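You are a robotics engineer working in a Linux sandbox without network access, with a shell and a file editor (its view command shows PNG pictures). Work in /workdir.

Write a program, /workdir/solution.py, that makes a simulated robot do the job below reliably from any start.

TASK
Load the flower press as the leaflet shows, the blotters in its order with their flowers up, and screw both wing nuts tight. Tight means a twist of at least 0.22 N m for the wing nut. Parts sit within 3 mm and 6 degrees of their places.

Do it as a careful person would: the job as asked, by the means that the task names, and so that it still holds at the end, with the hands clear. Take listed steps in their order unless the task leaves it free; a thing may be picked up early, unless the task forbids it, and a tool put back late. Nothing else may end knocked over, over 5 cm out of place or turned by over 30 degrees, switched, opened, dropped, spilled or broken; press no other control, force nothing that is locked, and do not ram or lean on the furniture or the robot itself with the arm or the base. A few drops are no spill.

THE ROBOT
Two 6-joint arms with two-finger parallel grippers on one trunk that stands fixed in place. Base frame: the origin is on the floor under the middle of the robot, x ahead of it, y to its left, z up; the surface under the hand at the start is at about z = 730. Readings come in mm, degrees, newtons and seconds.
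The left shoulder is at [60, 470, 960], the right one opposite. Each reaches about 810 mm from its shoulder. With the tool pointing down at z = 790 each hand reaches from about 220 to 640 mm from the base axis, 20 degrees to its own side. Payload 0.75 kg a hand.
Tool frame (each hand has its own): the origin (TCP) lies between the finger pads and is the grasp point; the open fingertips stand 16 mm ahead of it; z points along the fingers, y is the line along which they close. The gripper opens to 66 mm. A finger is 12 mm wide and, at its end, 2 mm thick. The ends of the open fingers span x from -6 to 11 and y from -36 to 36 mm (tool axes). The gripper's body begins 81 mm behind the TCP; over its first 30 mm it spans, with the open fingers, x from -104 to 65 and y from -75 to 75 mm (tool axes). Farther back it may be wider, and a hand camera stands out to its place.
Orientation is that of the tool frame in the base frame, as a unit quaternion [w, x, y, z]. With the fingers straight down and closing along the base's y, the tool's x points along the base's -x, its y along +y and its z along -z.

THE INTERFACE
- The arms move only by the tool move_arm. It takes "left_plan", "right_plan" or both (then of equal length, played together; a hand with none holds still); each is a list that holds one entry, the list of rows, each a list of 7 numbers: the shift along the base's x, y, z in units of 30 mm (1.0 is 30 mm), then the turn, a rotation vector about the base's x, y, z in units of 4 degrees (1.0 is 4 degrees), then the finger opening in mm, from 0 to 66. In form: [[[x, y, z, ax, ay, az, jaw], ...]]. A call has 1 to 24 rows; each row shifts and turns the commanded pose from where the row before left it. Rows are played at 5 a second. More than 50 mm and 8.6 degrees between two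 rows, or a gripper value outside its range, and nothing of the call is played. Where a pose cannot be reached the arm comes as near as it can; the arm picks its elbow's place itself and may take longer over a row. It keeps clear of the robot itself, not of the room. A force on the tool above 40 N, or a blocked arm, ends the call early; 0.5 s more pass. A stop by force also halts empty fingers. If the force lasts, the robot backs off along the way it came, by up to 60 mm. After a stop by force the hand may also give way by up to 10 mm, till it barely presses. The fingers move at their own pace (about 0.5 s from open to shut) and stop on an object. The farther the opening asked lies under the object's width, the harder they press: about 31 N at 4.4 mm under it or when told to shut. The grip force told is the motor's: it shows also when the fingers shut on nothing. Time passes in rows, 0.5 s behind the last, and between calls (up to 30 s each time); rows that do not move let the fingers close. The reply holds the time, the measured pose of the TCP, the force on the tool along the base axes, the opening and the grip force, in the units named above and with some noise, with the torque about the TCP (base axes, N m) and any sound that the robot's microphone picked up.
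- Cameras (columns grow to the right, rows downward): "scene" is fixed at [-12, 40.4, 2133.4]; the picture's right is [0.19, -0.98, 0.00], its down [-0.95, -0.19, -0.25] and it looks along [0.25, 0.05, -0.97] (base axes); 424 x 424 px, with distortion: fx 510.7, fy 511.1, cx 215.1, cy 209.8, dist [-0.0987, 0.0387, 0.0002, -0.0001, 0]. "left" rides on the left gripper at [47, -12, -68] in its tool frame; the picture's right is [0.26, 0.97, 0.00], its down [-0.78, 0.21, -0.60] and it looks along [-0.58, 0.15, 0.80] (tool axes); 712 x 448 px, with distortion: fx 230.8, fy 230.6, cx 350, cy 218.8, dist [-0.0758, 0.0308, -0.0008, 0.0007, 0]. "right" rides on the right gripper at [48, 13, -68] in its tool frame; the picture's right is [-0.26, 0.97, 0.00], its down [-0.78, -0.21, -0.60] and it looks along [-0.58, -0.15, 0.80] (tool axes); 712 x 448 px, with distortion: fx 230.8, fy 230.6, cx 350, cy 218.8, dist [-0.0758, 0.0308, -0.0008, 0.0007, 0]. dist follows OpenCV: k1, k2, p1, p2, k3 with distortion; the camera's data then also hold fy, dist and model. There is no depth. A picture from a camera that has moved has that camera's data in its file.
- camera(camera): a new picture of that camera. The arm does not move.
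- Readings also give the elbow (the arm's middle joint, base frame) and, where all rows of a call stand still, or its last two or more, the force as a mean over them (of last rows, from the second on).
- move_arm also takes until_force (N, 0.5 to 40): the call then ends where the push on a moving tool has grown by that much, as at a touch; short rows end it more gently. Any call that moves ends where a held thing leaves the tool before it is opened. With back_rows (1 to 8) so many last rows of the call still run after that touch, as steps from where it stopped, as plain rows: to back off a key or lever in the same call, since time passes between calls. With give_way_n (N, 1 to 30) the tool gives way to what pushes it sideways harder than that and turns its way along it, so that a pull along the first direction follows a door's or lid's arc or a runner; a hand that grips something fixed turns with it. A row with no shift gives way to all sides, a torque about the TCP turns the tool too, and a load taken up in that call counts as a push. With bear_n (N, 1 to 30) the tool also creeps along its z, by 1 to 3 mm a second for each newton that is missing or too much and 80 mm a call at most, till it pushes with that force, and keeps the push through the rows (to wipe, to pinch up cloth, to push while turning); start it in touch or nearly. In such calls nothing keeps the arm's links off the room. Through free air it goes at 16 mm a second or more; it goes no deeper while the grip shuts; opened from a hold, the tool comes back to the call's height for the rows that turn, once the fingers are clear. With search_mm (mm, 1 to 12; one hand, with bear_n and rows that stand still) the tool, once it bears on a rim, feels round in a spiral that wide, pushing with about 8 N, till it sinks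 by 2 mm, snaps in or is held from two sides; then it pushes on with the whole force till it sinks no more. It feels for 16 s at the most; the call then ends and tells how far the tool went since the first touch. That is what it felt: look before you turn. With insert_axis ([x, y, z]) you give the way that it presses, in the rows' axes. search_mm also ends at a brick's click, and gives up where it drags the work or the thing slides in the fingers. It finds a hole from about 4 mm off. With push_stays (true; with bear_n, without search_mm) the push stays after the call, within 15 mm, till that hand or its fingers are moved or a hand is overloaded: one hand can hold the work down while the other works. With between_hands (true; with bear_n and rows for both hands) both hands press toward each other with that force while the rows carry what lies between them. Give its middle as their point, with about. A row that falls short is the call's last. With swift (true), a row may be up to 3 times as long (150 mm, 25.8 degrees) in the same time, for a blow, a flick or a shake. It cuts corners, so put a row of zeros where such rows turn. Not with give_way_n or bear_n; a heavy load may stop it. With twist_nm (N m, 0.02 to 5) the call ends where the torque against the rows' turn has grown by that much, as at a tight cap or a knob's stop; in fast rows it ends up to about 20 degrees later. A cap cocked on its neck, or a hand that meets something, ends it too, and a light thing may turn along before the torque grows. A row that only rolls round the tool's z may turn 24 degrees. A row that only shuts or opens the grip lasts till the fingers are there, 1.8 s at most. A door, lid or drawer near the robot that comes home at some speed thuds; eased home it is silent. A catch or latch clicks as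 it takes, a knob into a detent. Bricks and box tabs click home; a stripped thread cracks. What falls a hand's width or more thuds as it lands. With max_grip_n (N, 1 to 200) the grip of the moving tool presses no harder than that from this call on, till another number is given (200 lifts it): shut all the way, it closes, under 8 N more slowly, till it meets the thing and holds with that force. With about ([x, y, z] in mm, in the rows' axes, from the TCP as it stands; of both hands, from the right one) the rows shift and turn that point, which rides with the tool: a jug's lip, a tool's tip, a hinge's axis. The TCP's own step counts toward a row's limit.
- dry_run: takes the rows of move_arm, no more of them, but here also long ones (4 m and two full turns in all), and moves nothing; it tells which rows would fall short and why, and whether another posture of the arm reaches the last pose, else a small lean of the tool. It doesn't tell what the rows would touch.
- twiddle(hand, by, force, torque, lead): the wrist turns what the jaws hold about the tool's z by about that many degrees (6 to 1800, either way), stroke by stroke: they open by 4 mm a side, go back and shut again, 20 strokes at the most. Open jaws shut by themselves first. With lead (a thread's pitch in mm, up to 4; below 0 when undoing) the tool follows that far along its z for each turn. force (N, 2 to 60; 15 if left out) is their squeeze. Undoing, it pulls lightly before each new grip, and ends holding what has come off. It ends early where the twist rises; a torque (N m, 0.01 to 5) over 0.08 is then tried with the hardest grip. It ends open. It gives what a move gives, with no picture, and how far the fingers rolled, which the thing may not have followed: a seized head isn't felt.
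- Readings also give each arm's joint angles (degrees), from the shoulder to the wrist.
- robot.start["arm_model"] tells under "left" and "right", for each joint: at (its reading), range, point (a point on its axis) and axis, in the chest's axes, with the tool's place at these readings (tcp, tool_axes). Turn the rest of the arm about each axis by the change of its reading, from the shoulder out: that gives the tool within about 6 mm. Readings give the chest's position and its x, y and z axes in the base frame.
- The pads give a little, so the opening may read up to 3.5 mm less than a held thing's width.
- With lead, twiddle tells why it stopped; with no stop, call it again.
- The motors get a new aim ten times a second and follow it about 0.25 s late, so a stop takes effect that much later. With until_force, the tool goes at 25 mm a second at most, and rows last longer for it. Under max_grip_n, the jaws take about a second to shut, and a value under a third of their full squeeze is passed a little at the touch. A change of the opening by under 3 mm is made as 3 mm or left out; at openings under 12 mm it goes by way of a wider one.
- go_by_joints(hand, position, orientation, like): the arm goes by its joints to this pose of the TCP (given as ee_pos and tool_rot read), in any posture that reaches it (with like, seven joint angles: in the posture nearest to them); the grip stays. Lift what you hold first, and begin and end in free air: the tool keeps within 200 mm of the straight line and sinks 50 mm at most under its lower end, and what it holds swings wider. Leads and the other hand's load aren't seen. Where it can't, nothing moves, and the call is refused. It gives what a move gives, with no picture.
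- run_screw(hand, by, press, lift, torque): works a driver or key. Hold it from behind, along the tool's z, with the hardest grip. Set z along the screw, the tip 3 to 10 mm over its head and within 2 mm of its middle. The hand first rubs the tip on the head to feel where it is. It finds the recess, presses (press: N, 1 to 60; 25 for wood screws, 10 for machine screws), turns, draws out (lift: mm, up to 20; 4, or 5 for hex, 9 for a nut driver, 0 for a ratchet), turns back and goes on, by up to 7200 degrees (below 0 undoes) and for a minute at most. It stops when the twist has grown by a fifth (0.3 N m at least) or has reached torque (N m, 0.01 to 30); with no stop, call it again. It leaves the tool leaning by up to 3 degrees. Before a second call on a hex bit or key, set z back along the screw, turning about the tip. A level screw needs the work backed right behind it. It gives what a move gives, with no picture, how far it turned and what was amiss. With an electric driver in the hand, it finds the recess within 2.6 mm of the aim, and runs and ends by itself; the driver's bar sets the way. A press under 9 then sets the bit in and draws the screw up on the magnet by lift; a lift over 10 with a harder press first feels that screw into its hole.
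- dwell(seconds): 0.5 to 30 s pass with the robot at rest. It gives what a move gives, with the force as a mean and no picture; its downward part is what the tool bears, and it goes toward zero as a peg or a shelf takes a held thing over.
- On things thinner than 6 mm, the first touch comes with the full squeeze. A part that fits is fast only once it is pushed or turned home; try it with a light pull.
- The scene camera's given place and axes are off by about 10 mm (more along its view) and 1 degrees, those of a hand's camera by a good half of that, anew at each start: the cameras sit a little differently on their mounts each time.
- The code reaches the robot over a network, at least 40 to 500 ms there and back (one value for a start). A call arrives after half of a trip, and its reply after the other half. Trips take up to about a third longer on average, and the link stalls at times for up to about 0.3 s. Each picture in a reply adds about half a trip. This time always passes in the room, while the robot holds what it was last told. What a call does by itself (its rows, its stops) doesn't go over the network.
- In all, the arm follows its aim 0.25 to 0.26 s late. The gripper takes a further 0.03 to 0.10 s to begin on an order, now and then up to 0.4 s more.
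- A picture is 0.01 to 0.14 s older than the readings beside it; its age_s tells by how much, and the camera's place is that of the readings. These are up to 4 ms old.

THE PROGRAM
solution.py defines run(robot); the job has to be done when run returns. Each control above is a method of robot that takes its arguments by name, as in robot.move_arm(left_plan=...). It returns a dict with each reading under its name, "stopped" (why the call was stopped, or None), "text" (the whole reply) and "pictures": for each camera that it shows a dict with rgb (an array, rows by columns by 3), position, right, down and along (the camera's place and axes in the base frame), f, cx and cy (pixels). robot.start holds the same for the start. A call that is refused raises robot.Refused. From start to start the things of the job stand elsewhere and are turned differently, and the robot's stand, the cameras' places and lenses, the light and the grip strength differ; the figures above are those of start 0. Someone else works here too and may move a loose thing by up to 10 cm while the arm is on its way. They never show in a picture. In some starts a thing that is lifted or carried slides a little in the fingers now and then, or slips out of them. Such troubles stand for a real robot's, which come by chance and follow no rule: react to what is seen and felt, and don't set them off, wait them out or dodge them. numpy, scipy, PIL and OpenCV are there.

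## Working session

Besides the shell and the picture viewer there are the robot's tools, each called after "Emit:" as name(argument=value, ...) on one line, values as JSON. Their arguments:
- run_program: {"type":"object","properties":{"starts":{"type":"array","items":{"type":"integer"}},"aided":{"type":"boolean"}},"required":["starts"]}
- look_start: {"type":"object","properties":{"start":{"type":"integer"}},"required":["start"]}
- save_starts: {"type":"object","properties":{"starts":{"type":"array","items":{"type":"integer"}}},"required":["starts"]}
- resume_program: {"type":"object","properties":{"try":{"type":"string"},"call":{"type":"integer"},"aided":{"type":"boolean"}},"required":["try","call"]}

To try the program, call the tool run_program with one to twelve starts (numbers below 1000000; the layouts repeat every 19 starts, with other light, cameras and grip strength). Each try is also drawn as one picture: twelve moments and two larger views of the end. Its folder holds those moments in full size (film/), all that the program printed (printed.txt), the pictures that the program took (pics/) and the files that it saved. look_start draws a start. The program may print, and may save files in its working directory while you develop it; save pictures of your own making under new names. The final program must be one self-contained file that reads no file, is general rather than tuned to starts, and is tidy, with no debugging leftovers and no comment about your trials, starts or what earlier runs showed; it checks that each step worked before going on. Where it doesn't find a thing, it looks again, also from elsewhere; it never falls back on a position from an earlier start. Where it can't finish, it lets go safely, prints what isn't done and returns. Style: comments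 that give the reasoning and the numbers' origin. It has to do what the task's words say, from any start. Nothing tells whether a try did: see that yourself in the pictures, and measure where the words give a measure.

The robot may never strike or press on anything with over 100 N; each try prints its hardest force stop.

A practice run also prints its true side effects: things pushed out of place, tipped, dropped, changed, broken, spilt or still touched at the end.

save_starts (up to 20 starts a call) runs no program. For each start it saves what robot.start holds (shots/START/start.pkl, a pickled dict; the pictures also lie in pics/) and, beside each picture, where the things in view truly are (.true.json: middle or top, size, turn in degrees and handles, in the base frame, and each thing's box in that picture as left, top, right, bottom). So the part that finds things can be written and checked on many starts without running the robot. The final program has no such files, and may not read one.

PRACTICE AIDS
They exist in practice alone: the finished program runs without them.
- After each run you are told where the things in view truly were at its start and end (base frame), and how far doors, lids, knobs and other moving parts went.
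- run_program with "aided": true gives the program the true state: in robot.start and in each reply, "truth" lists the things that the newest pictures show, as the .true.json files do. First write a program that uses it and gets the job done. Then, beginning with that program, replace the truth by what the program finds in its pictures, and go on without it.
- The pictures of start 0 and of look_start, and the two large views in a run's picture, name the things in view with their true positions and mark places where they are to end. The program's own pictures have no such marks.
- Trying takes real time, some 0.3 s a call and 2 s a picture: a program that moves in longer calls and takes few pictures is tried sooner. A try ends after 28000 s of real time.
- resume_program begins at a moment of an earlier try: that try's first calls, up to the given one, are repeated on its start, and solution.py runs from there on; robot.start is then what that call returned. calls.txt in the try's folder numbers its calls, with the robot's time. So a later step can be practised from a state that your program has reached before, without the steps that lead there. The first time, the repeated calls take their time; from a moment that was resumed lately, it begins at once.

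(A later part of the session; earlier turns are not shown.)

```bash
cd /workdir; cat src/10_geom.py src/2*.py | head -700
```

```text
import time
from functools import partial
from itertools import product

import cv2
import numpy as np

HANDS = ("left", "right")
EX, EY, EZ = np.eye(3)
DOWN = np.diag([-1.0, 1.0, -1.0])  # fingers straight down, closing along the base's y


# ---------------------------------------------------------------- geometry (mm and degrees)

def rot(vec):
    """Rotation matrix of a rotation vector."""
    return cv2.Rodrigues(np.radians(np.asarray(vec, float)))[0]


def rotvec(R):
    """Rotation vector of a matrix; OpenCV rounds tiny turns to zero, so those go by the sine."""
    sine = np.array([R[2, 1] - R[1, 2], R[0, 2] - R[2, 0], R[1, 0] - R[0, 1]]) / 2
    if np.trace(R[:3, :3]) > 2.9999:
        return np.degrees(sine)
    return np.degrees(cv2.Rodrigues(np.ascontiguousarray(R[:3, :3]))[0].ravel())


def pose(R=np.eye(3), p=(0, 0, 0)):
    T = np.eye(4)
    T[:3, :3], T[:3, 3] = R, p
    return T


def inv(T):
    return pose(T[:3, :3].T, -T[:3, :3].T @ T[:3, 3])


def apply(T, points):
    return np.asarray(points, float) @ T[:3, :3].T + T[:3, 3]


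def moved(T, step):
    """T shifted by step[:3] and turned about its own origin by step[3:], in the outer axes."""
    return pose(rot(step[3:]) @ T[:3, :3], T[:3, 3] + step[:3])


def shifted(T, shift):
    return pose(T[:3, :3], T[:3, 3] + shift)


def gap(T, origin):
    """The step that takes origin to T: moved(origin, gap(T, origin)) is T."""
    return np.r_[T[:3, 3] - origin[:3, 3], rotvec(T[:3, :3] @ origin[:3, :3].T)]


def unit(v):
    return v / (np.linalg.norm(v, axis=-1, keepdims=True) + 1e-12)


def norm(v):
    return float(np.linalg.norm(v))


def wrap(angle, period=360.0):
    return (angle + period / 2) % period - period / 2


def heading(v):
    return float(np.degrees(np.arctan2(v[1], v[0])))


def angle_between(a, b):
    return float(np.degrees(np.arccos(np.clip(unit(a) @ unit(b), -1, 1))))


def nearest_rotation(M):
    u, _, vt = np.linalg.svd(np.asarray(M, float))
    return u @ vt


def from_quaternion(q):
    w, v = q[0], np.array(q[1:], float)
    return rot(unit(v) * 2 * np.degrees(np.arctan2(norm(v), w)))


def to_quaternion(R):
    half = np.radians(rotvec(R)) / 2
    return [float(np.cos(norm(half))), *map(float, unit(half) * np.sin(norm(half)))]


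def spread(shift, turn):
    """Covariance of a pose from the deviations of its shift and its turn."""
    return np.diag(np.r_[np.broadcast_to(shift, 3), np.broadcast_to(turn, 3)].astype(float) ** 2)


def lever(arm):
    """How a step of a pose shows as a step of a point that rides on it, arm away."""
    x, y, z = np.radians(arm)
    A = np.eye(6)
    A[:3, 3:] = [[0, z, -y], [-z, 0, x], [y, -x, 0]]
    return A


def both_axes(R):
    return np.kron(np.eye(2), R[:3, :3])


# ---------------------------------------------------------------- pictures and edge fitting

def balanced(rgb):
    """The picture without its colour cast: scaled so that the mat has red 0.65 and blue 0.73 of its green."""
    c = rgb[::4, ::4].reshape(-1, 3)
    mat = c[(c[:, 1] > 1.25 * c[:, 0] + 3) & (c[:, 1] > 1.1 * c[:, 2])]
    if len(mat) < 500:
        return rgb
    gain = np.float32([0.65, 1, 0.73] / np.median(mat / mat[:, 1:2], 0))
    clipped = np.clip((rgb - 215) / 40, 0, 1)  # what is overexposed stays white
    return rgb * (gain + np.maximum(1 - gain, 0) * clipped)


def greenness(c):
    """About 0.25 on the mat in any light, 0.05 or less on everything that lies on it."""
    return (c[..., 1] - np.maximum(c[..., 0], c[..., 2])) / (c[..., 1] + 10)


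def is_green(c):
    return greenness(c) > 0.15


def is_solid(c):
    return (greenness(c) < 0.10) & (c.max(-1) > 60)


def is_dark(c):
    return (c.max(-1) < 105) & (np.ptp(c, axis=-1) < 0.3 * c.max(-1) + 4)


def blueness(c):
    """Blue over green: under 0.45 for brass, 0.5 to 0.7 for wood, 0.73 for the mat and over 0.78 for steel."""
    return c[..., 2] / (c[..., 1] + 1)


def is_brass(c):
    return (blueness(c) < 0.45) & (c[..., 0] > c[..., 1])


def is_glint(c):
    """Brass that mirrors a lamp: as bright in green as in red, which sunlit wood is not."""
    return (c[..., 1] > 190) & (abs(c[..., 0] - c[..., 1]) < 0.15 * c[..., 1]) & (blueness(c) < 0.9)


# For each kind of edge: whether the colours just inside and just outside of it fit.
# Beside a thing the mat may be less green than elsewhere: it has a sheen, and the thing shades it.
EDGE_TESTS = {
    "solid": lambda a, b: (is_solid(a) | (greenness(a) < 0)) & (greenness(b) > np.maximum(greenness(a) + 0.1, 0.06)),
    "mat": lambda a, b: is_green(a) & is_solid(b),
    "finger": lambda a, b: is_dark(a) & (b.max(-1) > a.max(-1) + 25),
    "any": lambda a, b: is_solid(a),
    "steel": lambda a, b: ~is_green(a) & (blueness(a) > 0.72) & (is_green(b) | (blueness(b) < blueness(a) - 0.08)),
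    "brass": lambda a, b: np.where(is_glint(a), a[..., 1] > b[..., 1] + 35,
                                   (blueness(a) < 0.55) & (blueness(b) > blueness(a) + 0.12)),
}


FIXED = spread(1e-3, 1e-3)  # the covariance of a pose that a fit is to leave alone


class View:
    """A picture, with the pose T of its camera and that pose's covariance."""

    def __init__(self, picture):
        self.rgb = balanced(np.asarray(picture["rgb"], np.float32))
        self.smooth = cv2.GaussianBlur(self.rgb, (0, 0), 0.7)
        axes = np.c_[picture["right"], picture["down"], picture["along"]]
        self.T = pose(nearest_rotation(axes), picture["position"])
        self.cov = spread(10, 4)
        self.focal = np.array([picture["f"], picture.get("fy", picture["f"])])
        self.centre = np.array([picture["cx"], picture["cy"]])
        self.dist = np.array(picture.get("dist", np.zeros(5)), float)
        self.size = np.array(self.rgb.shape[1::-1])
        self.screens = []  # what blocks the view: (its body or None, inward normals of its cone of sight, its top)

    @property
    def eye(self):
        return self.T[:3, 3]

    def add_screen(self, corners, owner=None):
        """Note a convex thing, given by its corners, as hiding what lies behind it."""
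        rays = unit((corners - self.eye) @ self.T[:3, :3])
        normals = np.array([unit(np.cross(a, b)) for a in rays for b in rays if a @ b < 1 - 1e-9])
        self.screens.append((owner, normals[(normals @ rays.T).min(1) > -1e-9], corners[:, 2].max()))

    def shows(self, points, owner=None):
        """Which points lie in the picture and at least a degree clear of what blocks the view."""
        free = self.inside(self.project(points), 3)
        rays = unit((points - self.eye) @ self.T[:3, :3])
        for body, normals, top in self.screens:
            if body is None or body is not owner:
                free &= ((rays @ normals.T).min(-1) < -0.017) | (points[..., 2] > top - 1)
        return free

    def project(self, points, T=None):
        """Pixels of points; those behind the camera land far outside the picture."""
        T = self.T if T is None else T
        local = (points - T[:3, 3]) @ T[:3, :3]
        xy = local[..., :2] / np.maximum(local[..., 2:], 1e-3)
        xy = np.where(local[..., 2:] > 1, np.clip(xy, -5, 5), 5)
        x, y = xy[..., 0], xy[..., 1]
        k1, k2, p1, p2, k3 = self.dist
        r2 = x * x + y * y
        radial = 1 + r2 * (k1 + r2 * (k2 + r2 * k3))
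        u = x * radial + 2 * p1 * x * y + p2 * (r2 + 2 * x * x)
        v = y * radial + 2 * p2 * x * y + p1 * (r2 + 2 * y * y)
        return np.stack([u, v], -1) * self.focal + self.centre

    def ground(self, pixel, height):
        """The point at a height that a pixel shows."""
        K = np.array([[self.focal[0], 0, self.centre[0]], [0, self.focal[1], self.centre[1]], [0, 0, 1]])
        ray = self.T[:3, :3] @ np.r_[cv2.undistortPoints(np.array([[pixel]], float), K, self.dist)[0, 0], 1]
        return self.eye + ray * (height - self.eye[2]) / ray[2]

    def inside(self, pixels, margin=2):
        return ((pixels >= margin) & (pixels <= self.size - 1 - margin)).all(-1)

    def sample(self, pixels, image=None):
        """Interpolated values at an array of pixels of any shape."""
        image = self.smooth if image is None else image
        flat = np.asarray(pixels, np.float32).reshape(-1, 2)
        rows = np.zeros((len(flat) // 1024 + 1, 1024, 2), np.float32)  # remap wants a map under 32k a side
        rows.reshape(-1, 2)[:len(flat)] = np.clip(flat, -10, 5000)
        values = cv2.remap(image, rows, None, cv2.INTER_LINEAR, borderMode=cv2.BORDER_REPLICATE)
        return values.reshape(-1, *image.shape[2:])[:len(flat)].reshape(pixels.shape[:-1] + image.shape[2:])

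    def find_edges(self, kind, pixels, normals, reach):
        """Search along each normal for an edge of this kind: (offset in pixels, found)."""
        t = np.arange(-reach - 3, reach + 3.1, 0.5)
        line = pixels[:, None] + normals[:, None] * t[None, :, None]
        if kind == "line":
            # The grid is faint, so average along it; a line is a ridge in the red, on green.
            along = (normals[:, ::-1] * [1, -1])[:, None]
            colours = np.mean([self.sample(line + along * k) for k in (-3, -1.5, 0, 1.5, 3)], 0)
            level = colours[..., 0] + colours[..., 1] + colours[..., 2]
            sides = level[:, 1:-11], level[:, 11:-1]
            strength = level[:, 6:-6] - (sides[0] + sides[1]) / 2
            fits = is_green(colours[:, :-12]) & is_green(colours[:, 12:])
            fits &= level[:, 6:-6] - np.maximum(*sides) > 0.012 * level[:, 6:-6] + 2
        else:
            colours = self.sample(line)
            strength = np.linalg.norm(colours[:, 7:-5] - colours[:, 5:-7], axis=2)
            fits = EDGE_TESTS[kind](colours[:, :-12], colours[:, 12:]) & (strength > 5)
        t = t[6:-6]
        peak = np.zeros_like(fits)
        peak[:, 1:-1] = (strength[:, 1:-1] >= strength[:, :-2]) & (strength[:, 1:-1] >= strength[:, 2:])
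        score = np.where(fits & peak, strength, 0) * np.exp(-0.5 * (t / reach) ** 2)
        best, rows = np.clip(score.argmax(1), 1, len(t) - 2), np.arange(len(pixels))
        before, at, after = (strength[rows, best + k] for k in (-1, 0, 1))
        fraction = np.clip((before - after) / np.minimum(2 * (before - 2 * at + after), -1e-6), -1, 1)
        offset = t[best] + fraction / 2
        return offset, (score[rows, best] > 0) & self.inside(pixels + normals * offset[:, None], 3)


def segment(kind, start, end, outward, step):
    """Samples of a straight edge: (kind, points, tangents, outward directions)."""
    start, end = np.array(start, float), np.array(end, float)
    count = max(2, int(norm(end - start) / step))
    points = start + (np.arange(count)[:, None] + 0.5) / count * (end - start)
    return kind, points, np.tile(unit(end - start), (count, 1)), np.tile(np.array(outward, float), (count, 1))


def box(x, y, z):
    return np.array([[a, b, c] for a in x for b in y for c in z], float)


def box_corners(half, low, high):
    return box((-half[0], half[0]), (-half[1], half[1]), (low, high))


def ring(count):
    angles = (np.arange(count) + 0.5) * 2 * np.pi / count
    return np.c_[np.cos(angles), np.sin(angles), np.zeros(count)]


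def circle(kind, centre, radius, count):
    radial = ring(count)
    return kind, np.array(centre, float) + radius * radial, np.cross(EZ, radial), radial


def box_outline(kind, half, low, high, eye, step):
    """Silhouette of an upright box seen from above: the lower edge of a side that shows, else the upper."""
    edges = []
    for axis in (0, 1):
        for side in (-1, 1):
            outward, along = side * np.eye(3)[axis], np.eye(3)[1 - axis] * (half[1 - axis] - 2)
            middle = outward * half[axis] + EZ * (low if eye[axis] * side > half[axis] else high)
            edges.append(segment(kind, middle - along, middle + along, outward, step))
    return edges


def silhouette(kind, solids, eye, step):
    """The outline of convex solids, each given by its corners, without the parts that overlap."""
    sight = unit(np.vstack(solids).mean(0) - eye)
    across = unit(np.cross(sight, np.eye(3)[abs(sight).argmin()]))
    plane, distance = np.c_[across, np.cross(sight, across)], norm(solids[0][0] - eye)

    def flat(points):
        return (distance * (points - eye) @ plane / ((points - eye) @ sight)[:, None]).astype(np.float32)

    hulls = [solid[cv2.convexHull(flat(solid), returnPoints=False)[:, 0]] for solid in solids]
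    outlines, edges = [flat(hull) for hull in hulls], []
    for k, hull in enumerate(hulls):
        sides = np.roll(hull, -1, 0) - hull
        lengths = np.linalg.norm(np.roll(outlines[k], -1, 0) - outlines[k], axis=1)
        run = np.arange(step / 2, lengths.sum(), step)
        index = np.searchsorted(np.cumsum(lengths), run)
        points = hull[index] + sides[index] * (1 - (np.cumsum(lengths)[index] - run) / lengths[index])[:, None]
        outward = unit(np.cross(sides[index], points - eye))
        outward *= np.sign(((points - solids[k].mean(0)) * outward).sum(1))[:, None]
        bare = [all(cv2.pointPolygonTest(outline, tuple(map(float, spot)), True) < -1
                    for j, outline in enumerate(outlines) if j != k) for spot in flat(points)]
        edges.append((kind, points[bare], unit(sides[index])[bare], outward[bare]))
    return edges


def cylinder(radius, low, high, count=32):
    return np.vstack([radius * ring(count) + z * EZ for z in (low, high)])


class Body:
    """A rigid thing with a pose T, that pose's covariance, and edges(eye) in its own frame."""

    def __init__(self, T, cov=FIXED):
        self.T, self.cov = T, cov
        self.seen = self.expected = 0  # edge samples that the last fit matched, and had in view

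    @property
    def place(self):
        return self.T[:3, 3]

    @property
    def share(self):
        return self.seen / max(self.expected, 1)

    def edges(self, eye):
        raise NotImplementedError


def match_edges(view, body, reach):
    """Pair the body's edge samples with edges in the picture: (points, pixels, normals), samples in view."""
    edges = body.edges(apply(inv(body.T), view.eye))
    eye, matches, in_view = inv(body.T) @ view.T, [], 0
    for kind in sorted({edge[0] for edge in edges}):
        points, tangents, outward = (np.vstack([e[k] for e in edges if e[0] == kind]) for k in (1, 2, 3))
        pixels = view.project(points, eye)
        normals = unit(view.project(points + 0.1 * tangents, eye) - pixels)[:, ::-1] * [1, -1]
        normals *= np.sign(((view.project(points + 0.1 * outward, eye) - pixels) * normals).sum(1))[:, None]
        keep = view.shows(apply(body.T, points), body)
        if keep.any():
            points, pixels, normals = points[keep], pixels[keep], normals[keep]
            offset, found = view.find_edges(kind, pixels, normals, reach)
            matches.append((points[found], (pixels + normals * offset[:, None])[found], normals[found]))
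            in_view += keep.sum()
    if not matches:
        return (np.zeros((0, 3)), np.zeros((0, 2)), np.zeros((0, 2))), 0
    return tuple(np.vstack([m[k] for m in matches]) for k in range(3)), in_view


def fit(views, bodies, reaches):
    """Adjust the poses of views and bodies to the edges in the pictures, searching ever closer.

    The poses and covariances at the call are the priors. Covariances are left as they are;
    the information matrix of the result is returned, views first.
    """
    items = list(views) + list(bodies)
    priors = [item.T.copy() for item in items]
    prior_weight = np.zeros((6 * len(items),) * 2)
    for k, item in enumerate(items):
        prior_weight[6 * k:6 * k + 6, 6 * k:6 * k + 6] = np.linalg.inv(item.cov)
    for reach in reaches:
        pairs = [(i, len(views) + j, *match_edges(view, body, reach))
                 for i, view in enumerate(views) for j, body in enumerate(bodies)]
        for _ in range(3):
            H = prior_weight.copy()
            slope = prior_weight @ np.concatenate([gap(item.T, prior) for item, prior in zip(items, priors)])
            for body in bodies:
                body.seen = body.expected = 0
            for i, j, (points, pixels, normals), in_view in pairs:
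                view, body = items[i], items[j]
                body.expected += in_view
                if not len(points):
                    continue
                world = apply(body.T, points)
                probes = world + 0.01 * np.r_[np.zeros((1, 3)), np.eye(3)][:, None]
                errors = ((view.project(probes) - pixels) * normals).sum(-1)
                error, gradient = errors[0], (errors[1:] - errors[0]).T / 0.01
                jacobian = np.hstack([-gradient, -np.radians(np.cross(world - view.eye, gradient)),
                                      gradient, np.radians(np.cross(world - body.T[:3, 3], gradient))])
                # Edges are found to 0.2 px, but neighbours err alike: count each as 0.6 px.
                weight = 1 / (1 + (error / max(0.7, reach / 4)) ** 2) ** 2 / max(0.6, reach / 6) ** 2
                index = np.r_[6 * i:6 * i + 6, 6 * j:6 * j + 6]
                H[np.ix_(index, index)] += jacobian.T @ (weight[:, None] * jacobian)
                slope[index] += jacobian.T @ (weight * error)
                body.seen += int((abs(error) < 1).sum())
            for item, step in zip(items, -np.linalg.solve(H, slope).reshape(-1, 6)):
                item.T = moved(item.T, step)
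    return H


def refit(views, body, reaches, cov):
    """Fit a body to pictures whose poses stay as they are."""
    known, body.cov = [view.cov for view in views], cov
    for view in views:
        view.cov = FIXED
    fit(views, [body], reaches)
    for view, view_cov in zip(views, known):
        view.cov = view_cov


def fit_from(body, starts, see, enough):
    """Fit a body by see() from one pose after another, till that share of its edges is found. It keeps the best fit."""
    fits = []
    for body.T in starts:
        see()
        fits.append((body.share, body.seen, body.expected, body.T))
        if body.share > enough:
            break
    _, body.seen, body.expected, body.T = max(fits, key=lambda found: found[0])


# ---------------------------------------------------------------- the mat
# Everything from here on is reckoned in the mat's frame: origin in the middle of its top, x across
# it away from the robot, y along it. Its printed grid tells a hand camera's pose to about 0.3 mm,
# where the arm's own readings are off by several millimetres and degrees.

TABLE_Z = 730.0
MAT_HALF = np.array([170.0, 410.0])
MAT_THICK = 9.0
LOW_THINGS = 10.0  # the sheets lie on blocks this high
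BAR_TOP = 8.0  # and the washers on bars


class MatRim(Body):
    def edges(self, eye):
        return box_outline("mat", MAT_HALF, -MAT_THICK, 0, eye, 10)


class MatGrid(Body):
    """Lines every 50 mm; across the mat only every other one, and the last, prints clearly."""

    def edges(self, eye):
        return ([segment("line", [x, -400, 0], [x, 400, 0], EX, 8) for x in range(-150, 151, 50)]
                + [segment("line", [-150, y, 0], [150, y, 0], EY, 8) for y in (-400, *range(-350, 351, 100), 400)])


RIM, GRID = MatRim(np.eye(4)), MatGrid(np.eye(4))


def floor_at(points, margin=0):
    """The height of the mat, taken larger by a margin, or beside it of the table."""
    return np.where((abs(points[..., :2]) < MAT_HALF + margin).all(-1), 0, -MAT_THICK)


def level_grid(half, step, height):
    """Points of a level grid about the origin: rows along x, columns along y."""
    x, y = (np.arange(-h, h + step / 2, step) for h in half)
    return np.stack(np.broadcast_arrays(x[:, None], y[None, :], float(height)), -1)


def find_mat(view):
    """The mat's pose in the base frame from the fixed camera: the greenest rectangle of its size."""
    step, best = 5, (0.0, None)
    for yaw in range(-30, 31, 2):
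        frame = pose(rot(EZ * yaw), [450, 0, TABLE_Z + MAT_THICK])
        points = apply(frame, level_grid((500, 800), step, 0))
        pixels = view.project(points)
        colours = view.sample(pixels)
        # The dark arms may hide a part of it, so they count neither way.
        votes = (is_green(colours) - 0.3 * (is_solid(colours) & ~is_dark(colours))) * view.inside(pixels)
        score = cv2.blur(votes, tuple(int(2 * h / step) for h in MAT_HALF[::-1]), borderType=cv2.BORDER_CONSTANT)
        if score.max() > best[0]:
            best = score.max(), pose(frame[:3, :3], points[np.unravel_index(score.argmax(), score.shape)])
    return best[1]


def aim_at_rim(view, span):
    """Turn a view, by up to span degrees about each axis, to where green ends along the mat's rim."""
    edges = RIM.edges(view.eye)
    points, outward = (np.vstack([edge[k] for edge in edges])[::2] for k in (1, 3))
    probes = np.stack([points - 9 * outward, points + 12 * outward])
    votes = is_green(view.smooth).astype(np.float32) - (is_solid(view.smooth) & ~is_dark(view.smooth))
    votes = cv2.GaussianBlur(votes, (0, 0), 2.5)

    def score(T):
        pixels = view.project(probes, T)
        within, beyond = view.sample(pixels, votes) * view.inside(pixels)
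        return (np.maximum(within, 0) * np.maximum(-beyond, 0)).sum()

    angles = np.arange(-span, span + 0.1, 1.5)
    view.T = max((moved(view.T, np.array([0, 0, 0, a, b, c])) for a in angles for b in angles for c in angles),
                 key=score)


def lock_on_mat(view):
    """Fit a view to the mat. Returns the information that the picture adds, or None if it doesn't fit."""
    prior, prior_weight = view.T, np.linalg.inv(view.cov)
    variances = np.diag(view.cov)
    doubt = np.sqrt(variances[3:].max() + np.degrees(1 / view.eye[2]) ** 2 * variances[:2].max())  # degrees
    if doubt > 0.8:  # too unsure to tell one grid line from the next (they are 6 to 20 degrees apart)
        aim_at_rim(view, min(3 * doubt, 10.5))
        fit([view], [RIM], (14, 10, 6, 4))
    information = fit([view], [GRID, RIM], (7, 4, 2.5))[:6, :6]
    surprise = gap(view.T, prior)
    needed = 15
    if doubt > 0.8:  # a false lock finds only a fifth of the grid that lies bare
        samples = np.vstack([edge[1] for edge in GRID.edges(view.eye)])
        needed = max(needed, 0.4 * is_green(view.sample(view.project(samples[view.shows(samples)]))).sum())
    view.dbg=(GRID.seen,needed,round(surprise @ prior_weight @ surprise),surprise,'%.2f'%doubt) #DEV
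    if GRID.seen < needed or surprise @ prior_weight @ surprise > 150:
        view.T = prior
        return None
    view.cov = np.linalg.inv(information)
    return information - prior_weight
```

```bash
cd /workdir; cat src/3*.py src/4*.py
```

```text
# ---------------------------------------------------------------- one arm's geometry

def turn_between(axis, u, v):
    """The turn about axis that takes u towards v."""
    return float(np.degrees(np.arctan2(axis @ np.cross(u, v), u @ v - (axis @ u) * (axis @ v))))


class Chain:
    """Kinematics from arm_model: base turn, shoulder, elbow and a wrist whose three axes meet."""

    def __init__(self, start, hand):
        model = start["arm_model"][hand]
        self.used = [k for k, axis in enumerate(model["axis"]) if norm(axis) > 0.5]
        chest = pose(nearest_rotation(np.transpose(start["chest axes"])), start["chest position"])
        self.home = np.array(model["at"], float)[self.used]
        self.limits = np.array(model["range"], float)[self.used]
        self.points = apply(chest, np.array(model["point"])[self.used])
        self.axes = unit(np.array(model["axis"])[self.used] @ chest[:3, :3].T)
        self.tool = chest @ pose(nearest_rotation(np.transpose(model["tool_axes"])), model["tcp"])
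        self.shoulder, elbow, wrist = self.points[[1, 2, 4]]
        self.upper, self.fore = elbow - self.shoulder, wrist - elbow
        self.wrist_in_tool = apply(inv(self.tool), wrist)
        self.spin = -np.sign(self.axes[5] @ self.tool[:3, 2])  # the two arms count their last joint oppositely

    def forward(self, q):
        """The tool's pose, and its step for a degree of each joint."""
        T, axes, points = np.eye(4), [], []
        for axis, point, angle in zip(self.axes, self.points, q - self.home):
            axes.append(T[:3, :3] @ axis)
            points.append(apply(T, point))
            R = rot(axis * angle)
            T = T @ pose(R, point - R @ point)
        T = T @ self.tool
        return T, np.vstack([np.radians(np.cross(axes, T[:3, 3] - np.array(points))).T, np.transpose(axes)])

    def stretch(self, T):
        """How far the wrist is from the shoulder."""
        return norm(apply(T, self.wrist_in_tool) - self.shoulder)

    def inverse(self, T):
        """Joint angles for a pose, elbow up and wrist bent down; beyond reach the arm is straight."""
        a, wrist = self.axes, apply(T, self.wrist_in_tool) - self.shoulder
        upper, fore = norm(self.upper), norm(self.fore)
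        bend = np.degrees(np.arccos(np.clip((wrist @ wrist - upper ** 2 - fore ** 2) / (2 * upper * fore), -1, 1)))
        bend_now = turn_between(a[2], self.upper, self.fore)
        d2 = np.sign(bend_now) * bend - bend_now
        d0 = turn_between(a[0], self.upper + self.fore, wrist)
        d1 = turn_between(a[1], self.upper + rot(a[2] * d2) @ self.fore, rot(-a[0] * d0) @ wrist)
        rest = (rot(a[0] * d0) @ rot(a[1] * d1) @ rot(a[2] * d2)).T @ T[:3, :3] @ self.tool[:3, :3].T
        pitch_now = turn_between(a[4], a[3], a[5])
        d4 = np.sign(pitch_now) * angle_between(a[3], rest @ a[5]) - pitch_now
        d3 = turn_between(a[3], rot(a[4] * d4) @ a[5], rest @ a[5])
        d5 = turn_between(a[5], a[4], (rot(a[3] * d3) @ rot(a[4] * d4)).T @ rest @ a[4])
        q = wrap(self.home + [d0, d1, d2, d3, d4, d5])
        if bend > 5:  # the model's figures are rounded, so its axes meet only to 0.1 mm
            reached, jacobian = self.forward(q)
            q = q + np.linalg.solve(jacobian.T @ jacobian + 1e-3 * np.eye(6), jacobian.T @ gap(T, reached))
        return q


# ---------------------------------------------------------------- where a hand truly is

# The fingers as their camera sees them, in the tool's frame (measured in its pictures): the end is
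# a 9.7 mm edge, and from there the finger widens and thickens towards the gripper's body.
TIP_Z = 15.0
TIP_X = (-1.7, 7.9)
TIP_THICK = 1.95


def finger_outline(side, opening, length):
    """A finger's silhouette as four corners: back along the inner face, the end's two, back along the outside."""
    inner = np.array([TIP_X[0], side * opening / 2, TIP_Z])
    outer = np.array([TIP_X[1], side * (opening / 2 + TIP_THICK), TIP_Z])
    return np.array([inner + length * np.array([-0.352, side * 0.099, -1]), inner, outer,
                     outer + length * np.array([0.205, side * 0.446, -1])])


class Fingers(Body):
    """The two fingers; their frame is the tool's."""

    def __init__(self, opening, cov):
        super().__init__(np.eye(4), cov)
        self.opening = opening

    def edges(self, eye):
        edges = []
        for side in (-1, 1):
            near, far = finger_outline(side, self.opening, 3), finger_outline(side, self.opening, 32)
            end = far[1] + np.outer([0.25, 0.75], EX) * (TIP_X[1] - TIP_X[0])
            edges += [segment("finger", near[0], far[0], -side * EY, 1.5),
                      segment("finger", near[3], far[3], [0.5, side * 0.5, 0.3], 1.5),
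                      segment("finger", end[0], end[1], -side * EY, 0.8)]
        return edges


MOUNT_DOUBT = spread(6, 0.6)  # how differently a hand camera sits on its mount
UNMODELLED = spread(0.35, 0.1)  # what a calibration leaves over: bending, and the readings' rounding


def measure_mount(pictures, opening, nominal):
    """The camera's pose in the tool's frame, and its covariance, from where the fingers show."""
    views = [View(picture) for picture in pictures]
    for view in views:
        view.T, view.cov = nominal, FIXED
    to_tool, to_camera = lever(-nominal[:3, 3]), lever(nominal[:3, 3])
    fingers = Fingers(opening, to_tool @ MOUNT_DOUBT @ to_tool.T)
    # A camera sits farthest off along its view, and then a single fit may catch only one of the fingers.
    shifts = [depth * EZ + aside for depth in (0, -12, 12) for aside in (np.zeros(3), *(7 * ring(4)))]
    fit_from(fingers, (pose(np.eye(3), nominal[:3, :3] @ shift) for shift in shifts),
             lambda: fit(views, [fingers], (30, 20, 14, 10, 6, 4, 3)), 0.9)
    cov = len(views) * np.linalg.inv(fit(views, [fingers], (3,))[-6:, -6:])
    cov = cov + spread(0.3, 0.3)  # the outline above is no more exact than that
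    return inv(fingers.T) @ nominal, to_camera @ cov @ to_camera.T


class Calibration:
    """The true pose of a hand as  base @ forward(readings + offsets),  and of its camera as  tool @ mount.

    The 18 unknowns are fitted to all pictures that locked on the mat; the mount also to the fingers.
    """

    def __init__(self, chain, base, mount, mount_cov):
        self.chain = chain
        self.offsets, self.base, self.mount = np.zeros(6), base, mount
        self.first = base, mount
        self.prior_weight = np.zeros((18, 18))
        self.prior_weight[:6, :6] = np.diag(1 / np.array([2, 2, 2, 4, 3, 3]) ** 2)  # "2 to 6 degrees" in all
        # The fixed camera is off by 10 mm and a degree, which makes some 25 mm on the table.
        self.prior_weight[6:12, 6:12] = np.linalg.inv(spread([30, 30, 6], [0.5, 0.5, 2]))
        self.prior_weight[12:, 12:] = np.linalg.inv(mount_cov)
        self.cov = np.linalg.inv(self.prior_weight)
        self.sightings = []

    def camera(self, q):
        """The camera's pose at these readings, and its step for a step of each unknown."""
        tool, jacobian = self.chain.forward(q + self.offsets)
        tool = self.base @ tool
        T = tool @ self.mount
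        return T, np.hstack([lever(T[:3, 3] - tool[:3, 3]) @ both_axes(self.base) @ jacobian,
                             lever(T[:3, 3] - self.base[:3, 3]), both_axes(tool)])

    def add(self, sightings):
        """Take in what pictures gave, (readings, camera pose, information), and fit again."""
        for q, T, information in sightings:
            self.sightings.append((q, T, information @ np.linalg.inv(np.eye(6) + UNMODELLED @ information)))
        for _ in range(4 if len(self.sightings) < 6 else 1):
            H = self.prior_weight.copy()
            slope = H @ np.r_[self.offsets, gap(self.base, self.first[0]), gap(self.mount, self.first[1])]
            for readings, seen, weight in self.sightings[:10] + self.sightings[10:][-70:]:
                predicted, jacobian = self.camera(readings)
                error = gap(predicted, seen)
                if len(self.sightings) >= 6:  # enough of them to outvote a bad one
                    weight = weight / (1 + error @ weight @ error / 20)
                H += jacobian.T @ weight @ jacobian
                slope += jacobian.T @ weight @ error
            step = -np.linalg.solve(H, slope)
            self.offsets = self.offsets + step[:6]
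            self.base, self.mount = moved(self.base, step[6:12]), moved(self.mount, step[12:])
        self.cov = np.linalg.inv(H)


# ---------------------------------------------------------------- moving an arm

OPEN = 66.0
MAX_STRETCH = 588.0  # of 606 mm from shoulder to wrist; a straighter elbow is too soft and too jumpy
SPARE = np.array([6, 1.5, 6, 6, 6, 6])  # degrees kept from the joints' ends; the shoulder's limits a far, low reach
GIVE = 0.25  # degrees by which the shoulder and the elbow yield to a newton metre
PLATFORM = box((-300, 178), (-700, 700), (600, 835))  # the robot's own, as dry_run tells it, in the base frame


class Trouble(Exception):
    """A step didn't go as planned."""


class Arm:
    """One arm, moved in the mat's frame; its aim leads each joint by what friction will hold back."""

    def __init__(self, robot, hand, base):
        start = robot.start
        self.robot, self.hand = robot, hand
        self.side = 1 if hand == "left" else -1
        self.chain = Chain(start, hand)
        self.nominal_mount = inv(self.chain.tool) @ View(start["pictures"][hand]).T
        self.mount_samples = []
        self.calibration = Calibration(self.chain, base, self.nominal_mount, MOUNT_DOUBT)
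        self.calibrated = False
        self.base = base  # the calibration's, corrected to agree with the newest picture
        self.command = pose(DOWN, start[f"{hand}_ee_pos"])
        self.jaw, self.squeeze = OPEN, None
        self.held = None
        self.adrift = True  # whether the robot's commanded pose may differ from self.command
        self.read(start)

    # ---- where it is

    def read(self, reply):
        """Joint angles come in tenths of a degree; the tool's position tells them more finely."""
        q = np.array(reply[f"{self.hand}_joint angles"], float)[self.chain.used]
        T, jacobian = self.chain.forward(q)
        J = jacobian[:3]
        self.q = q + J.T @ np.linalg.solve(J @ J.T + 4 * np.eye(3), reply[f"{self.hand}_ee_pos"] - T[:3, 3])
        self.opening = float(reply[f"{self.hand}_opening"])
        self.reply = reply

    def tool_at(self, q):
        return self.base @ self.chain.forward(q + self.calibration.offsets)[0]

    @property
    def tool(self):
        return self.tool_at(self.q)

    @property
    def jacobian(self):
        return both_axes(self.base) @ self.chain.forward(self.q + self.calibration.offsets)[1]

    @property
    def shoulder(self):
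        return apply(self.base, self.chain.shoulder)

    def joints_for(self, T):
        return self.chain.inverse(inv(self.base) @ T) - self.calibration.offsets

    def wound(self, T=None):
        """How far the last joint is wound back from its middle, now or in a pose; screwing in unwinds it."""
        return self.chain.spin * (self.q if T is None else self.joints_for(T))[5]

    def stretch(self, T):
        return self.chain.stretch(inv(self.base) @ T)

    def reaches(self, T, stretch=MAX_STRETCH):
        """Whether a pose lies well within the arm's range, with the wrist bent clear of its singularity."""
        q = self.joints_for(T)
        low, high = self.chain.limits.T
        return bool(self.stretch(T) < stretch and q[4] > 15 and (q > low + SPARE).all() and (q < high - SPARE).all())

    # ---- moving

    def send(self, rows, **options):
        """Play rows. Returns why they ended early, or None."""
        for k in range(0, len(rows), 24):
            plan = [[float(value) for value in row] for row in rows[k:k + 24]]
            reply = self.robot.move_arm(**{f"{self.hand}_plan": [plan]}, **options)
            self.read(reply)
            self.jaw = plan[-1][6]
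            why = reply["stopped"] or ("out of reach" if "out of reach" in reply["text"] else None)
            if why:  # the robot then starts afresh from where the arm is
                self.command, self.adrift = self.chain.forward(self.q)[0], True
                return why
        return None

    def restate(self):
        """Tell the robot the commanded pose outright: rows are relative, and a stop shifts their origin."""
        like = np.zeros(7)
        like[self.chain.used] = self.q
        self.read(self.robot.go_by_joints(hand=self.hand, position=self.command[:3, 3].tolist(),
                                          orientation=to_quaternion(self.command[:3, :3]), like=like.tolist()))
        self.adrift = False

    def rows_to(self, aim, jaw):
        """Rows that take the command to these joint angles; one may go 50 mm and 8.6 degrees."""
        target = self.chain.forward(aim)[0]
        step, self.command = gap(target, self.command), target
        pieces = int(max(norm(step[:3]) / 48, norm(step[3:]) / 8.4)) + 1
        return [[*(step[:3] / 30 / pieces), *(step[3:] / 4 / pieces), self.jaw if jaw is None else jaw]] * pieces

    def lag(self, q, travel):
        """By how many degrees each joint trails its aim after this much travel one way.

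        That is its sag under the arm's weight, and its play, which friction gives it; both were fitted to
        commands against readings, and grow with the levers. An idle joint is aimed amid its play, where it sticks.
        """
        T, jacobian = self.chain.forward(q)
        reach = norm((apply(T, self.chain.wrist_in_tool) - self.chain.shoulder)[:2])
        sag = np.array([0, -0.00237 * reach, -0.0015 * abs(np.degrees(jacobian[2, 2])), 0, 0, 0])
        play = np.array([0.13, 0.00175 * reach, 0.42, 0.19, 0.19, 0.19])
        return sag + play * np.clip(travel / 0.08, -1, 1)

    def follow(self, path, jaw=None):
        """Take the joints along a path, a row for each point."""
        rows, travel, last = [], np.zeros(6), self.q
        for q in path:
            travel, last = np.where(travel * (q - last) >= 0, travel, 0) + q - last, q
            rows += self.rows_to(q + self.lag(q, travel), jaw)
        why = self.send(rows)
        if why:
            raise Trouble(f"the {self.hand} arm was stopped: {why}")

    def eased(self, q, end, speed):
        """The shares of the way from q to end that rows reach, easing in and out, at up to speed mm a row."""
        stages = [self.tool_at(q + share * (end - q)) for share in np.linspace(0, 1, 5)]
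        steps = [gap(a, b) for a, b in zip(stages, stages[1:])]
        count = int(1.5 * sum(max(norm(step[:3]) / speed, norm(step[3:]) / 8) for step in steps)) + 2
        s = np.arange(1, count + 1) / count
        return s * s * (3 - 2 * s)

    def line(self, q, goal, speed=40):
        """A path that takes the TCP straight to a pose. Turning as the joints would keeps the wrist in its range."""
        here, end = self.tool_at(q)[:3, 3], self.joints_for(goal)
        return [self.joints_for(pose(self.tool_at(q + k * (end - q))[:3, :3], here + k * (goal[:3, 3] - here)))
                for k in self.eased(q, end, speed)]

    def swing(self, q, end, bow):
        """A path that turns the joints evenly, and so never leaves the reach; midway it bows up and in by bow mm."""
        middle = self.tool_at((q + end) / 2)
        inward = unit((self.shoulder - middle[:3, 3]) * [1, 1, 0])
        aside = self.joints_for(shifted(middle, bow * (EZ + 0.6 * inward))) - (q + end) / 2
        return [q + k * (end - q) + 4 * k * (1 - k) * aside for k in self.eased(q, end, 45)]

    def move(self, *goals, speed=40, jaw=None):
        """Move straight to each pose in turn."""
        path = [self.q]
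        for goal in goals:
            path += self.line(path[-1], goal, speed)
        self.follow(path[1:], jaw)

    def settle(self, goal, tolerance, at=None, tries=8, dipping=False):
        """Correct from the readings till the tool is within a tolerance (mm and degrees, six values).

        The tolerance holds at the point at, which rides with the tool. Every move lands about
        a millimetre off at random, so a fine tolerance takes a few tries. With dipping, an error
        along the arc of dip() counts as one of height alone.
        """
        scale = lever(np.zeros(3) if at is None else at - goal[:3, 3])
        if dipping:
            arc = scale @ self.jacobian[:, 1]
            scale = scale - np.outer(arc * [1, 1, 0, 1, 1, 1] / arc[2], scale[2])
        scale = scale / np.array(tolerance)[:, None]
        for _ in range(tries):
            error = scale @ gap(goal, self.tool)
            if norm(error) < 1:
                return
            jacobian = scale @ self.jacobian
            turn = np.linalg.solve(jacobian.T @ jacobian + np.eye(6), jacobian.T @ error)
            self.follow([self.q + k * turn for k in ((0.5, 0.85, 1) if norm(turn) > 0.8 else (1,))])

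    def lowered(self, q, depth):
        """These joint angles with the shoulder turned so that the tool is so much lower."""
        return q - np.eye(6)[1] * depth / self.chain.forward(q + self.calibration.offsets)[1][2, 1]

    def above(self, T, height):
        """The pose from which dip(height) leads to T."""
        return self.tool_at(self.lowered(self.joints_for(T), -height))

    def dip(self, depth):
        """Lower the tool by the shoulder alone: friction holds the other joints, so the aim stays true."""
        count = int(abs(depth) / 2) + 2
        self.follow([self.lowered(self.q, depth * (k + 1) / count) for k in range(count)])

    def bearing(self, push):
        """Rows that press straight down with about so many newtons. With none, each joint's aim lies amid its play."""
        down = -self.jacobian[2] * [0, 1, 1, 0, 0, 0]
        aim = self.q + self.lag(self.q, down * (push > 0)) + GIVE * push * np.degrees(down) / 1000
        return self.rows_to((aim + self.chain.inverse(self.command)) / 2, None) + self.rows_to(aim, None)

    def bear(self, push):
        self.send(self.bearing(push))

    def roll(self, angle, pace, **options):
        """Turn about the tool's own axis, at up to pace degrees a row. Returns why it ended early, or None."""
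        count = int(abs(angle) / pace) + 1
        axis, self.command = self.command[:3, 2], self.command @ pose(rot(EZ * angle))
        return self.send([[0, 0, 0, *(axis * angle / count / 4), self.jaw]] * count, **options)

    def grip(self, jaw, squeeze=None):
        """Open or shut the fingers, pressing with no more than squeeze newtons.

        The arm first stops pushing: a joint on the verge of slipping would be set off by the jolt.
        """
        options = {} if squeeze in (None, self.squeeze) else {"max_grip_n": squeeze}
        self.squeeze = squeeze or self.squeeze
        self.send(self.bearing(0) + [[0, 0, 0, 0, 0, 0, jaw]], **options)

    # ---- looking

    def snapshot(self):
        return self.robot.camera(camera=self.hand)["pictures"][self.hand]

    def still_snapshot(self):
        """A picture at rest. It also tells the mount that the robot reckons with: that links a
        picture's pose to joint angles, which the camera's reply doesn't give."""
        self.send([[0, 0, 0, 0, 0, 0, self.jaw]] * 3)
        picture = self.snapshot()
        self.mount_samples.append(inv(self.chain.forward(self.q)[0]) @ View(picture).T)
        mean = np.mean(self.mount_samples, 0)
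        self.nominal_mount = pose(nearest_rotation(mean[:3, :3]), mean[:3, 3])
        return picture

    def locate(self, picture, doubt=UNMODELLED):
        """A picture as a view, locked on the mat if its grid shows; also its joint angles, and what it tells."""
        view, calibration = View(picture), self.calibration
        q = self.chain.inverse(view.T @ inv(self.nominal_mount))
        view.T, jacobian = calibration.camera(q)
        view.cov = jacobian @ calibration.cov @ jacobian.T + doubt
        tool = view.T @ inv(calibration.mount)
        for side in (-1, 1):
            view.add_screen(apply(tool, finger_outline(side, self.opening, 80)))
        view.add_screen(apply(calibration.base, PLATFORM[1::2]))  # its top
        if self.held:
            self.held.T = tool @ self.held.in_hand
            view.add_screen(self.held.corners(), self.held)
        return view, q, lock_on_mat(view)

    def look(self, picture=None):
        """A new view; it also corrects the arm's idea of itself."""
        view, q, information = self.locate(picture or self.snapshot())
        view.locked = information is not None
        if view.locked:
            self.calibration.add([(q, view.T, information)])
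        self.base = view.T @ inv(self.chain.forward(q + self.calibration.offsets)[0] @ self.calibration.mount)
        if picture is None:
            self.q = q
        if self.held:
            self.held.T = self.tool @ self.held.in_hand
        return view

    def calibrate(self, pictures):
        """Start the calibration from pictures of the mat taken with open, empty fingers.

        The guess for the base may be 70 mm off, and a lock reaches some 40; so guesses round it are tried too.
        """
        base, mount = self.base, measure_mount(pictures, self.opening, self.nominal_mount)
        for shift in [np.zeros(3), *(45 * ring(8))]:
            self.calibration = Calibration(self.chain, shifted(base, shift), *mount)
            if sum(self.look(picture).locked for picture in pictures) >= len(pictures) / 2:
                break
        else:
            self.base, self.calibration = base, Calibration(self.chain, base, *mount)
            raise Trouble(f"the {self.hand} camera doesn't find the mat")
        # The first locks had little to go by: do each again, loosely tied to what all of them gave.
        again = [found for found in (self.locate(picture, spread(1.5, 0.5)) for picture in pictures)
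                 if found[2] is not None]
        self.calibration.sightings = []
        self.calibration.add([(q, view.T, information) for view, q, information in again])
        self.base, self.calibrated = self.calibration.base, True
        return [view for view, _, _ in again]

    def viewpoint(self, target, distance, yaw=0.0):
        """A pose with the target in the clear upper part of the picture, as upright as the reach allows."""
        away = unit((target - self.shoulder) * [1, 1, 0])
        sight = rot(EY * -12) @ EZ  # in the tool's frame; the fingertips hide what lies beyond 30 degrees
        for lean in range(0, 61, 3):
            R = rot(np.cross(away, EZ) * lean) @ rot(EZ * yaw) @ DOWN
            T = pose(R, target - R @ (self.calibration.mount[:3, 3] + distance * sight))
            if self.reaches(T, MAX_STRETCH - 15):
                return T
        return None


# ---------------------------------------------------------------- room for the hand

# The gripper behind its fingers, in the tool's frame, as the other hand's camera shows it.
HAND_BODY = [box((-24, 24), (-77, 77), (-102, -75)),  # the fingers' rail
             box((20, 66), (-28, 28), (-97, -70)),  # the camera
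             box((-118, -20), (-25, 25), (-142, -95)),  # the block opposite it
             box((-42, 42), (-42, 42), (-225, -100))]  # the wrist
HAND_FACES = unit(np.array([EX, EY, EZ, [-1, 0, 0.37], [1, 0, 0.28], [0, 1, 0.45], [0, -1, 0.45]]))
SAFE_Z = 105.0  # hand and load pass over the bolts, the nuts on them and the robot's platform at this height
PAD_X = sum(TIP_X) / 2  # the middle of a fingertip


def hand_solids(opening):
    """Two fingers, then the rest of the gripper, as corners of convex solids."""
    sections = (((-2, 8), 2, 16), ((-21, 22), 25, -35), ((-31, 29), 31, -56), ((-24, 24), 31, -78))
    return [np.vstack([box(x, side * (opening / 2 + np.array([0, thick])), [z]) for x, thick, z in sections])
            for side in (-1, 1)] + HAND_BODY


def clearance(T, opening, obstacles):
    """A lower bound for the gap between the gripper and some boxes, or the low things all over the mat."""
    solids = [apply(T, solid) for solid in hand_solids(opening)]
    faces = HAND_FACES @ T[:3, :3].T
    axes = unit(np.vstack([faces, np.eye(3), np.cross(faces[:, None], np.eye(3)).reshape(-1, 3)]))
    others = np.array(obstacles) @ axes.T
    gaps = [np.maximum(own.min(0) - others.max(1), others.min(1) - own.max(0)).max(1).min()
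            for own in (solid @ axes.T for solid in solids)]
    return min(*gaps, *(solid[:, 2].min() - LOW_THINGS for solid in solids[2:]))


def before_leaflet(T, opening):
    """Whether the gripper stays in front of the leaflet, which may lean back from just behind the mat."""
    points = apply(T, np.vstack(hand_solids(opening)))
    return (points[:, 0] < MAT_HALF[0] + 13 + 0.5 * points[:, 2]).all()


def lowest(T, load=None):
    """The height of the lowest point of the gripper and of a part that it holds."""
    return apply(T, np.vstack(hand_solids(OPEN) + ([apply(load.in_hand, load.extent())] if load else [])))[:, 2].min()


def aloft(T, load=None):
    """The pose above T from which the hand can travel."""
    return shifted(T, max(0, SAFE_Z - lowest(T, load)) * EZ)


def off_platform(arm, T, opening):
    """Whether the hand clears the platform, both truly and by the readings, which the robot itself goes by."""
    poses = inv(arm.calibration.base) @ T, arm.chain.forward(arm.joints_for(T))[0]
    return all(clearance(in_base, opening, [PLATFORM]) > 3 for in_base in poses)


def has_room(arm, T, opening, obstacles):
    """Whether an arm can come down to a pose."""
    return (clearance(T, opening, obstacles) > 3 and before_leaflet(T, opening)
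            and arm.reaches(T) and arm.reaches(aloft(T), MAX_STRETCH + 10) and off_platform(arm, T, opening))


def grasp(point, camera_side, depth, lean=0, tilt=0):
    """The tool's pose with a point between its pads, depth mm behind the fingertips.

    The hand has its camera on the given side, leans towards that side by lean and across it by tilt.
    """
    x = unit(camera_side * [1, 1, 0])
    R = np.c_[x, np.cross(-EZ, x), -EZ] @ rot(EX * tilt) @ rot(EY * -lean)
    return pose(R, point - R @ [PAD_X, 0, TIP_Z - depth])


def tips_over(T, openings, floor=-MAT_THICK):
    """T raised, if need be, till the fingers' ends, at these openings, are just clear of mat, table and a floor.

    Beside the mat, a finger may meet its rim above the tip; so the last 12 mm are checked.
    """
    ends = apply(T, [[x + flare * back, side * (opening / 2 + 0.45 * back), TIP_Z + 1 - back]
                     for (x, flare), side, opening, back
                     in product(zip(TIP_X, (-0.35, 0.25)), (-1, 1), openings, (0, 4, 8, 12))])
    return shifted(T, max(0, (np.maximum(floor_at(ends, 3), floor) + 0.3 - ends[:, 2]).max()) * EZ)
```

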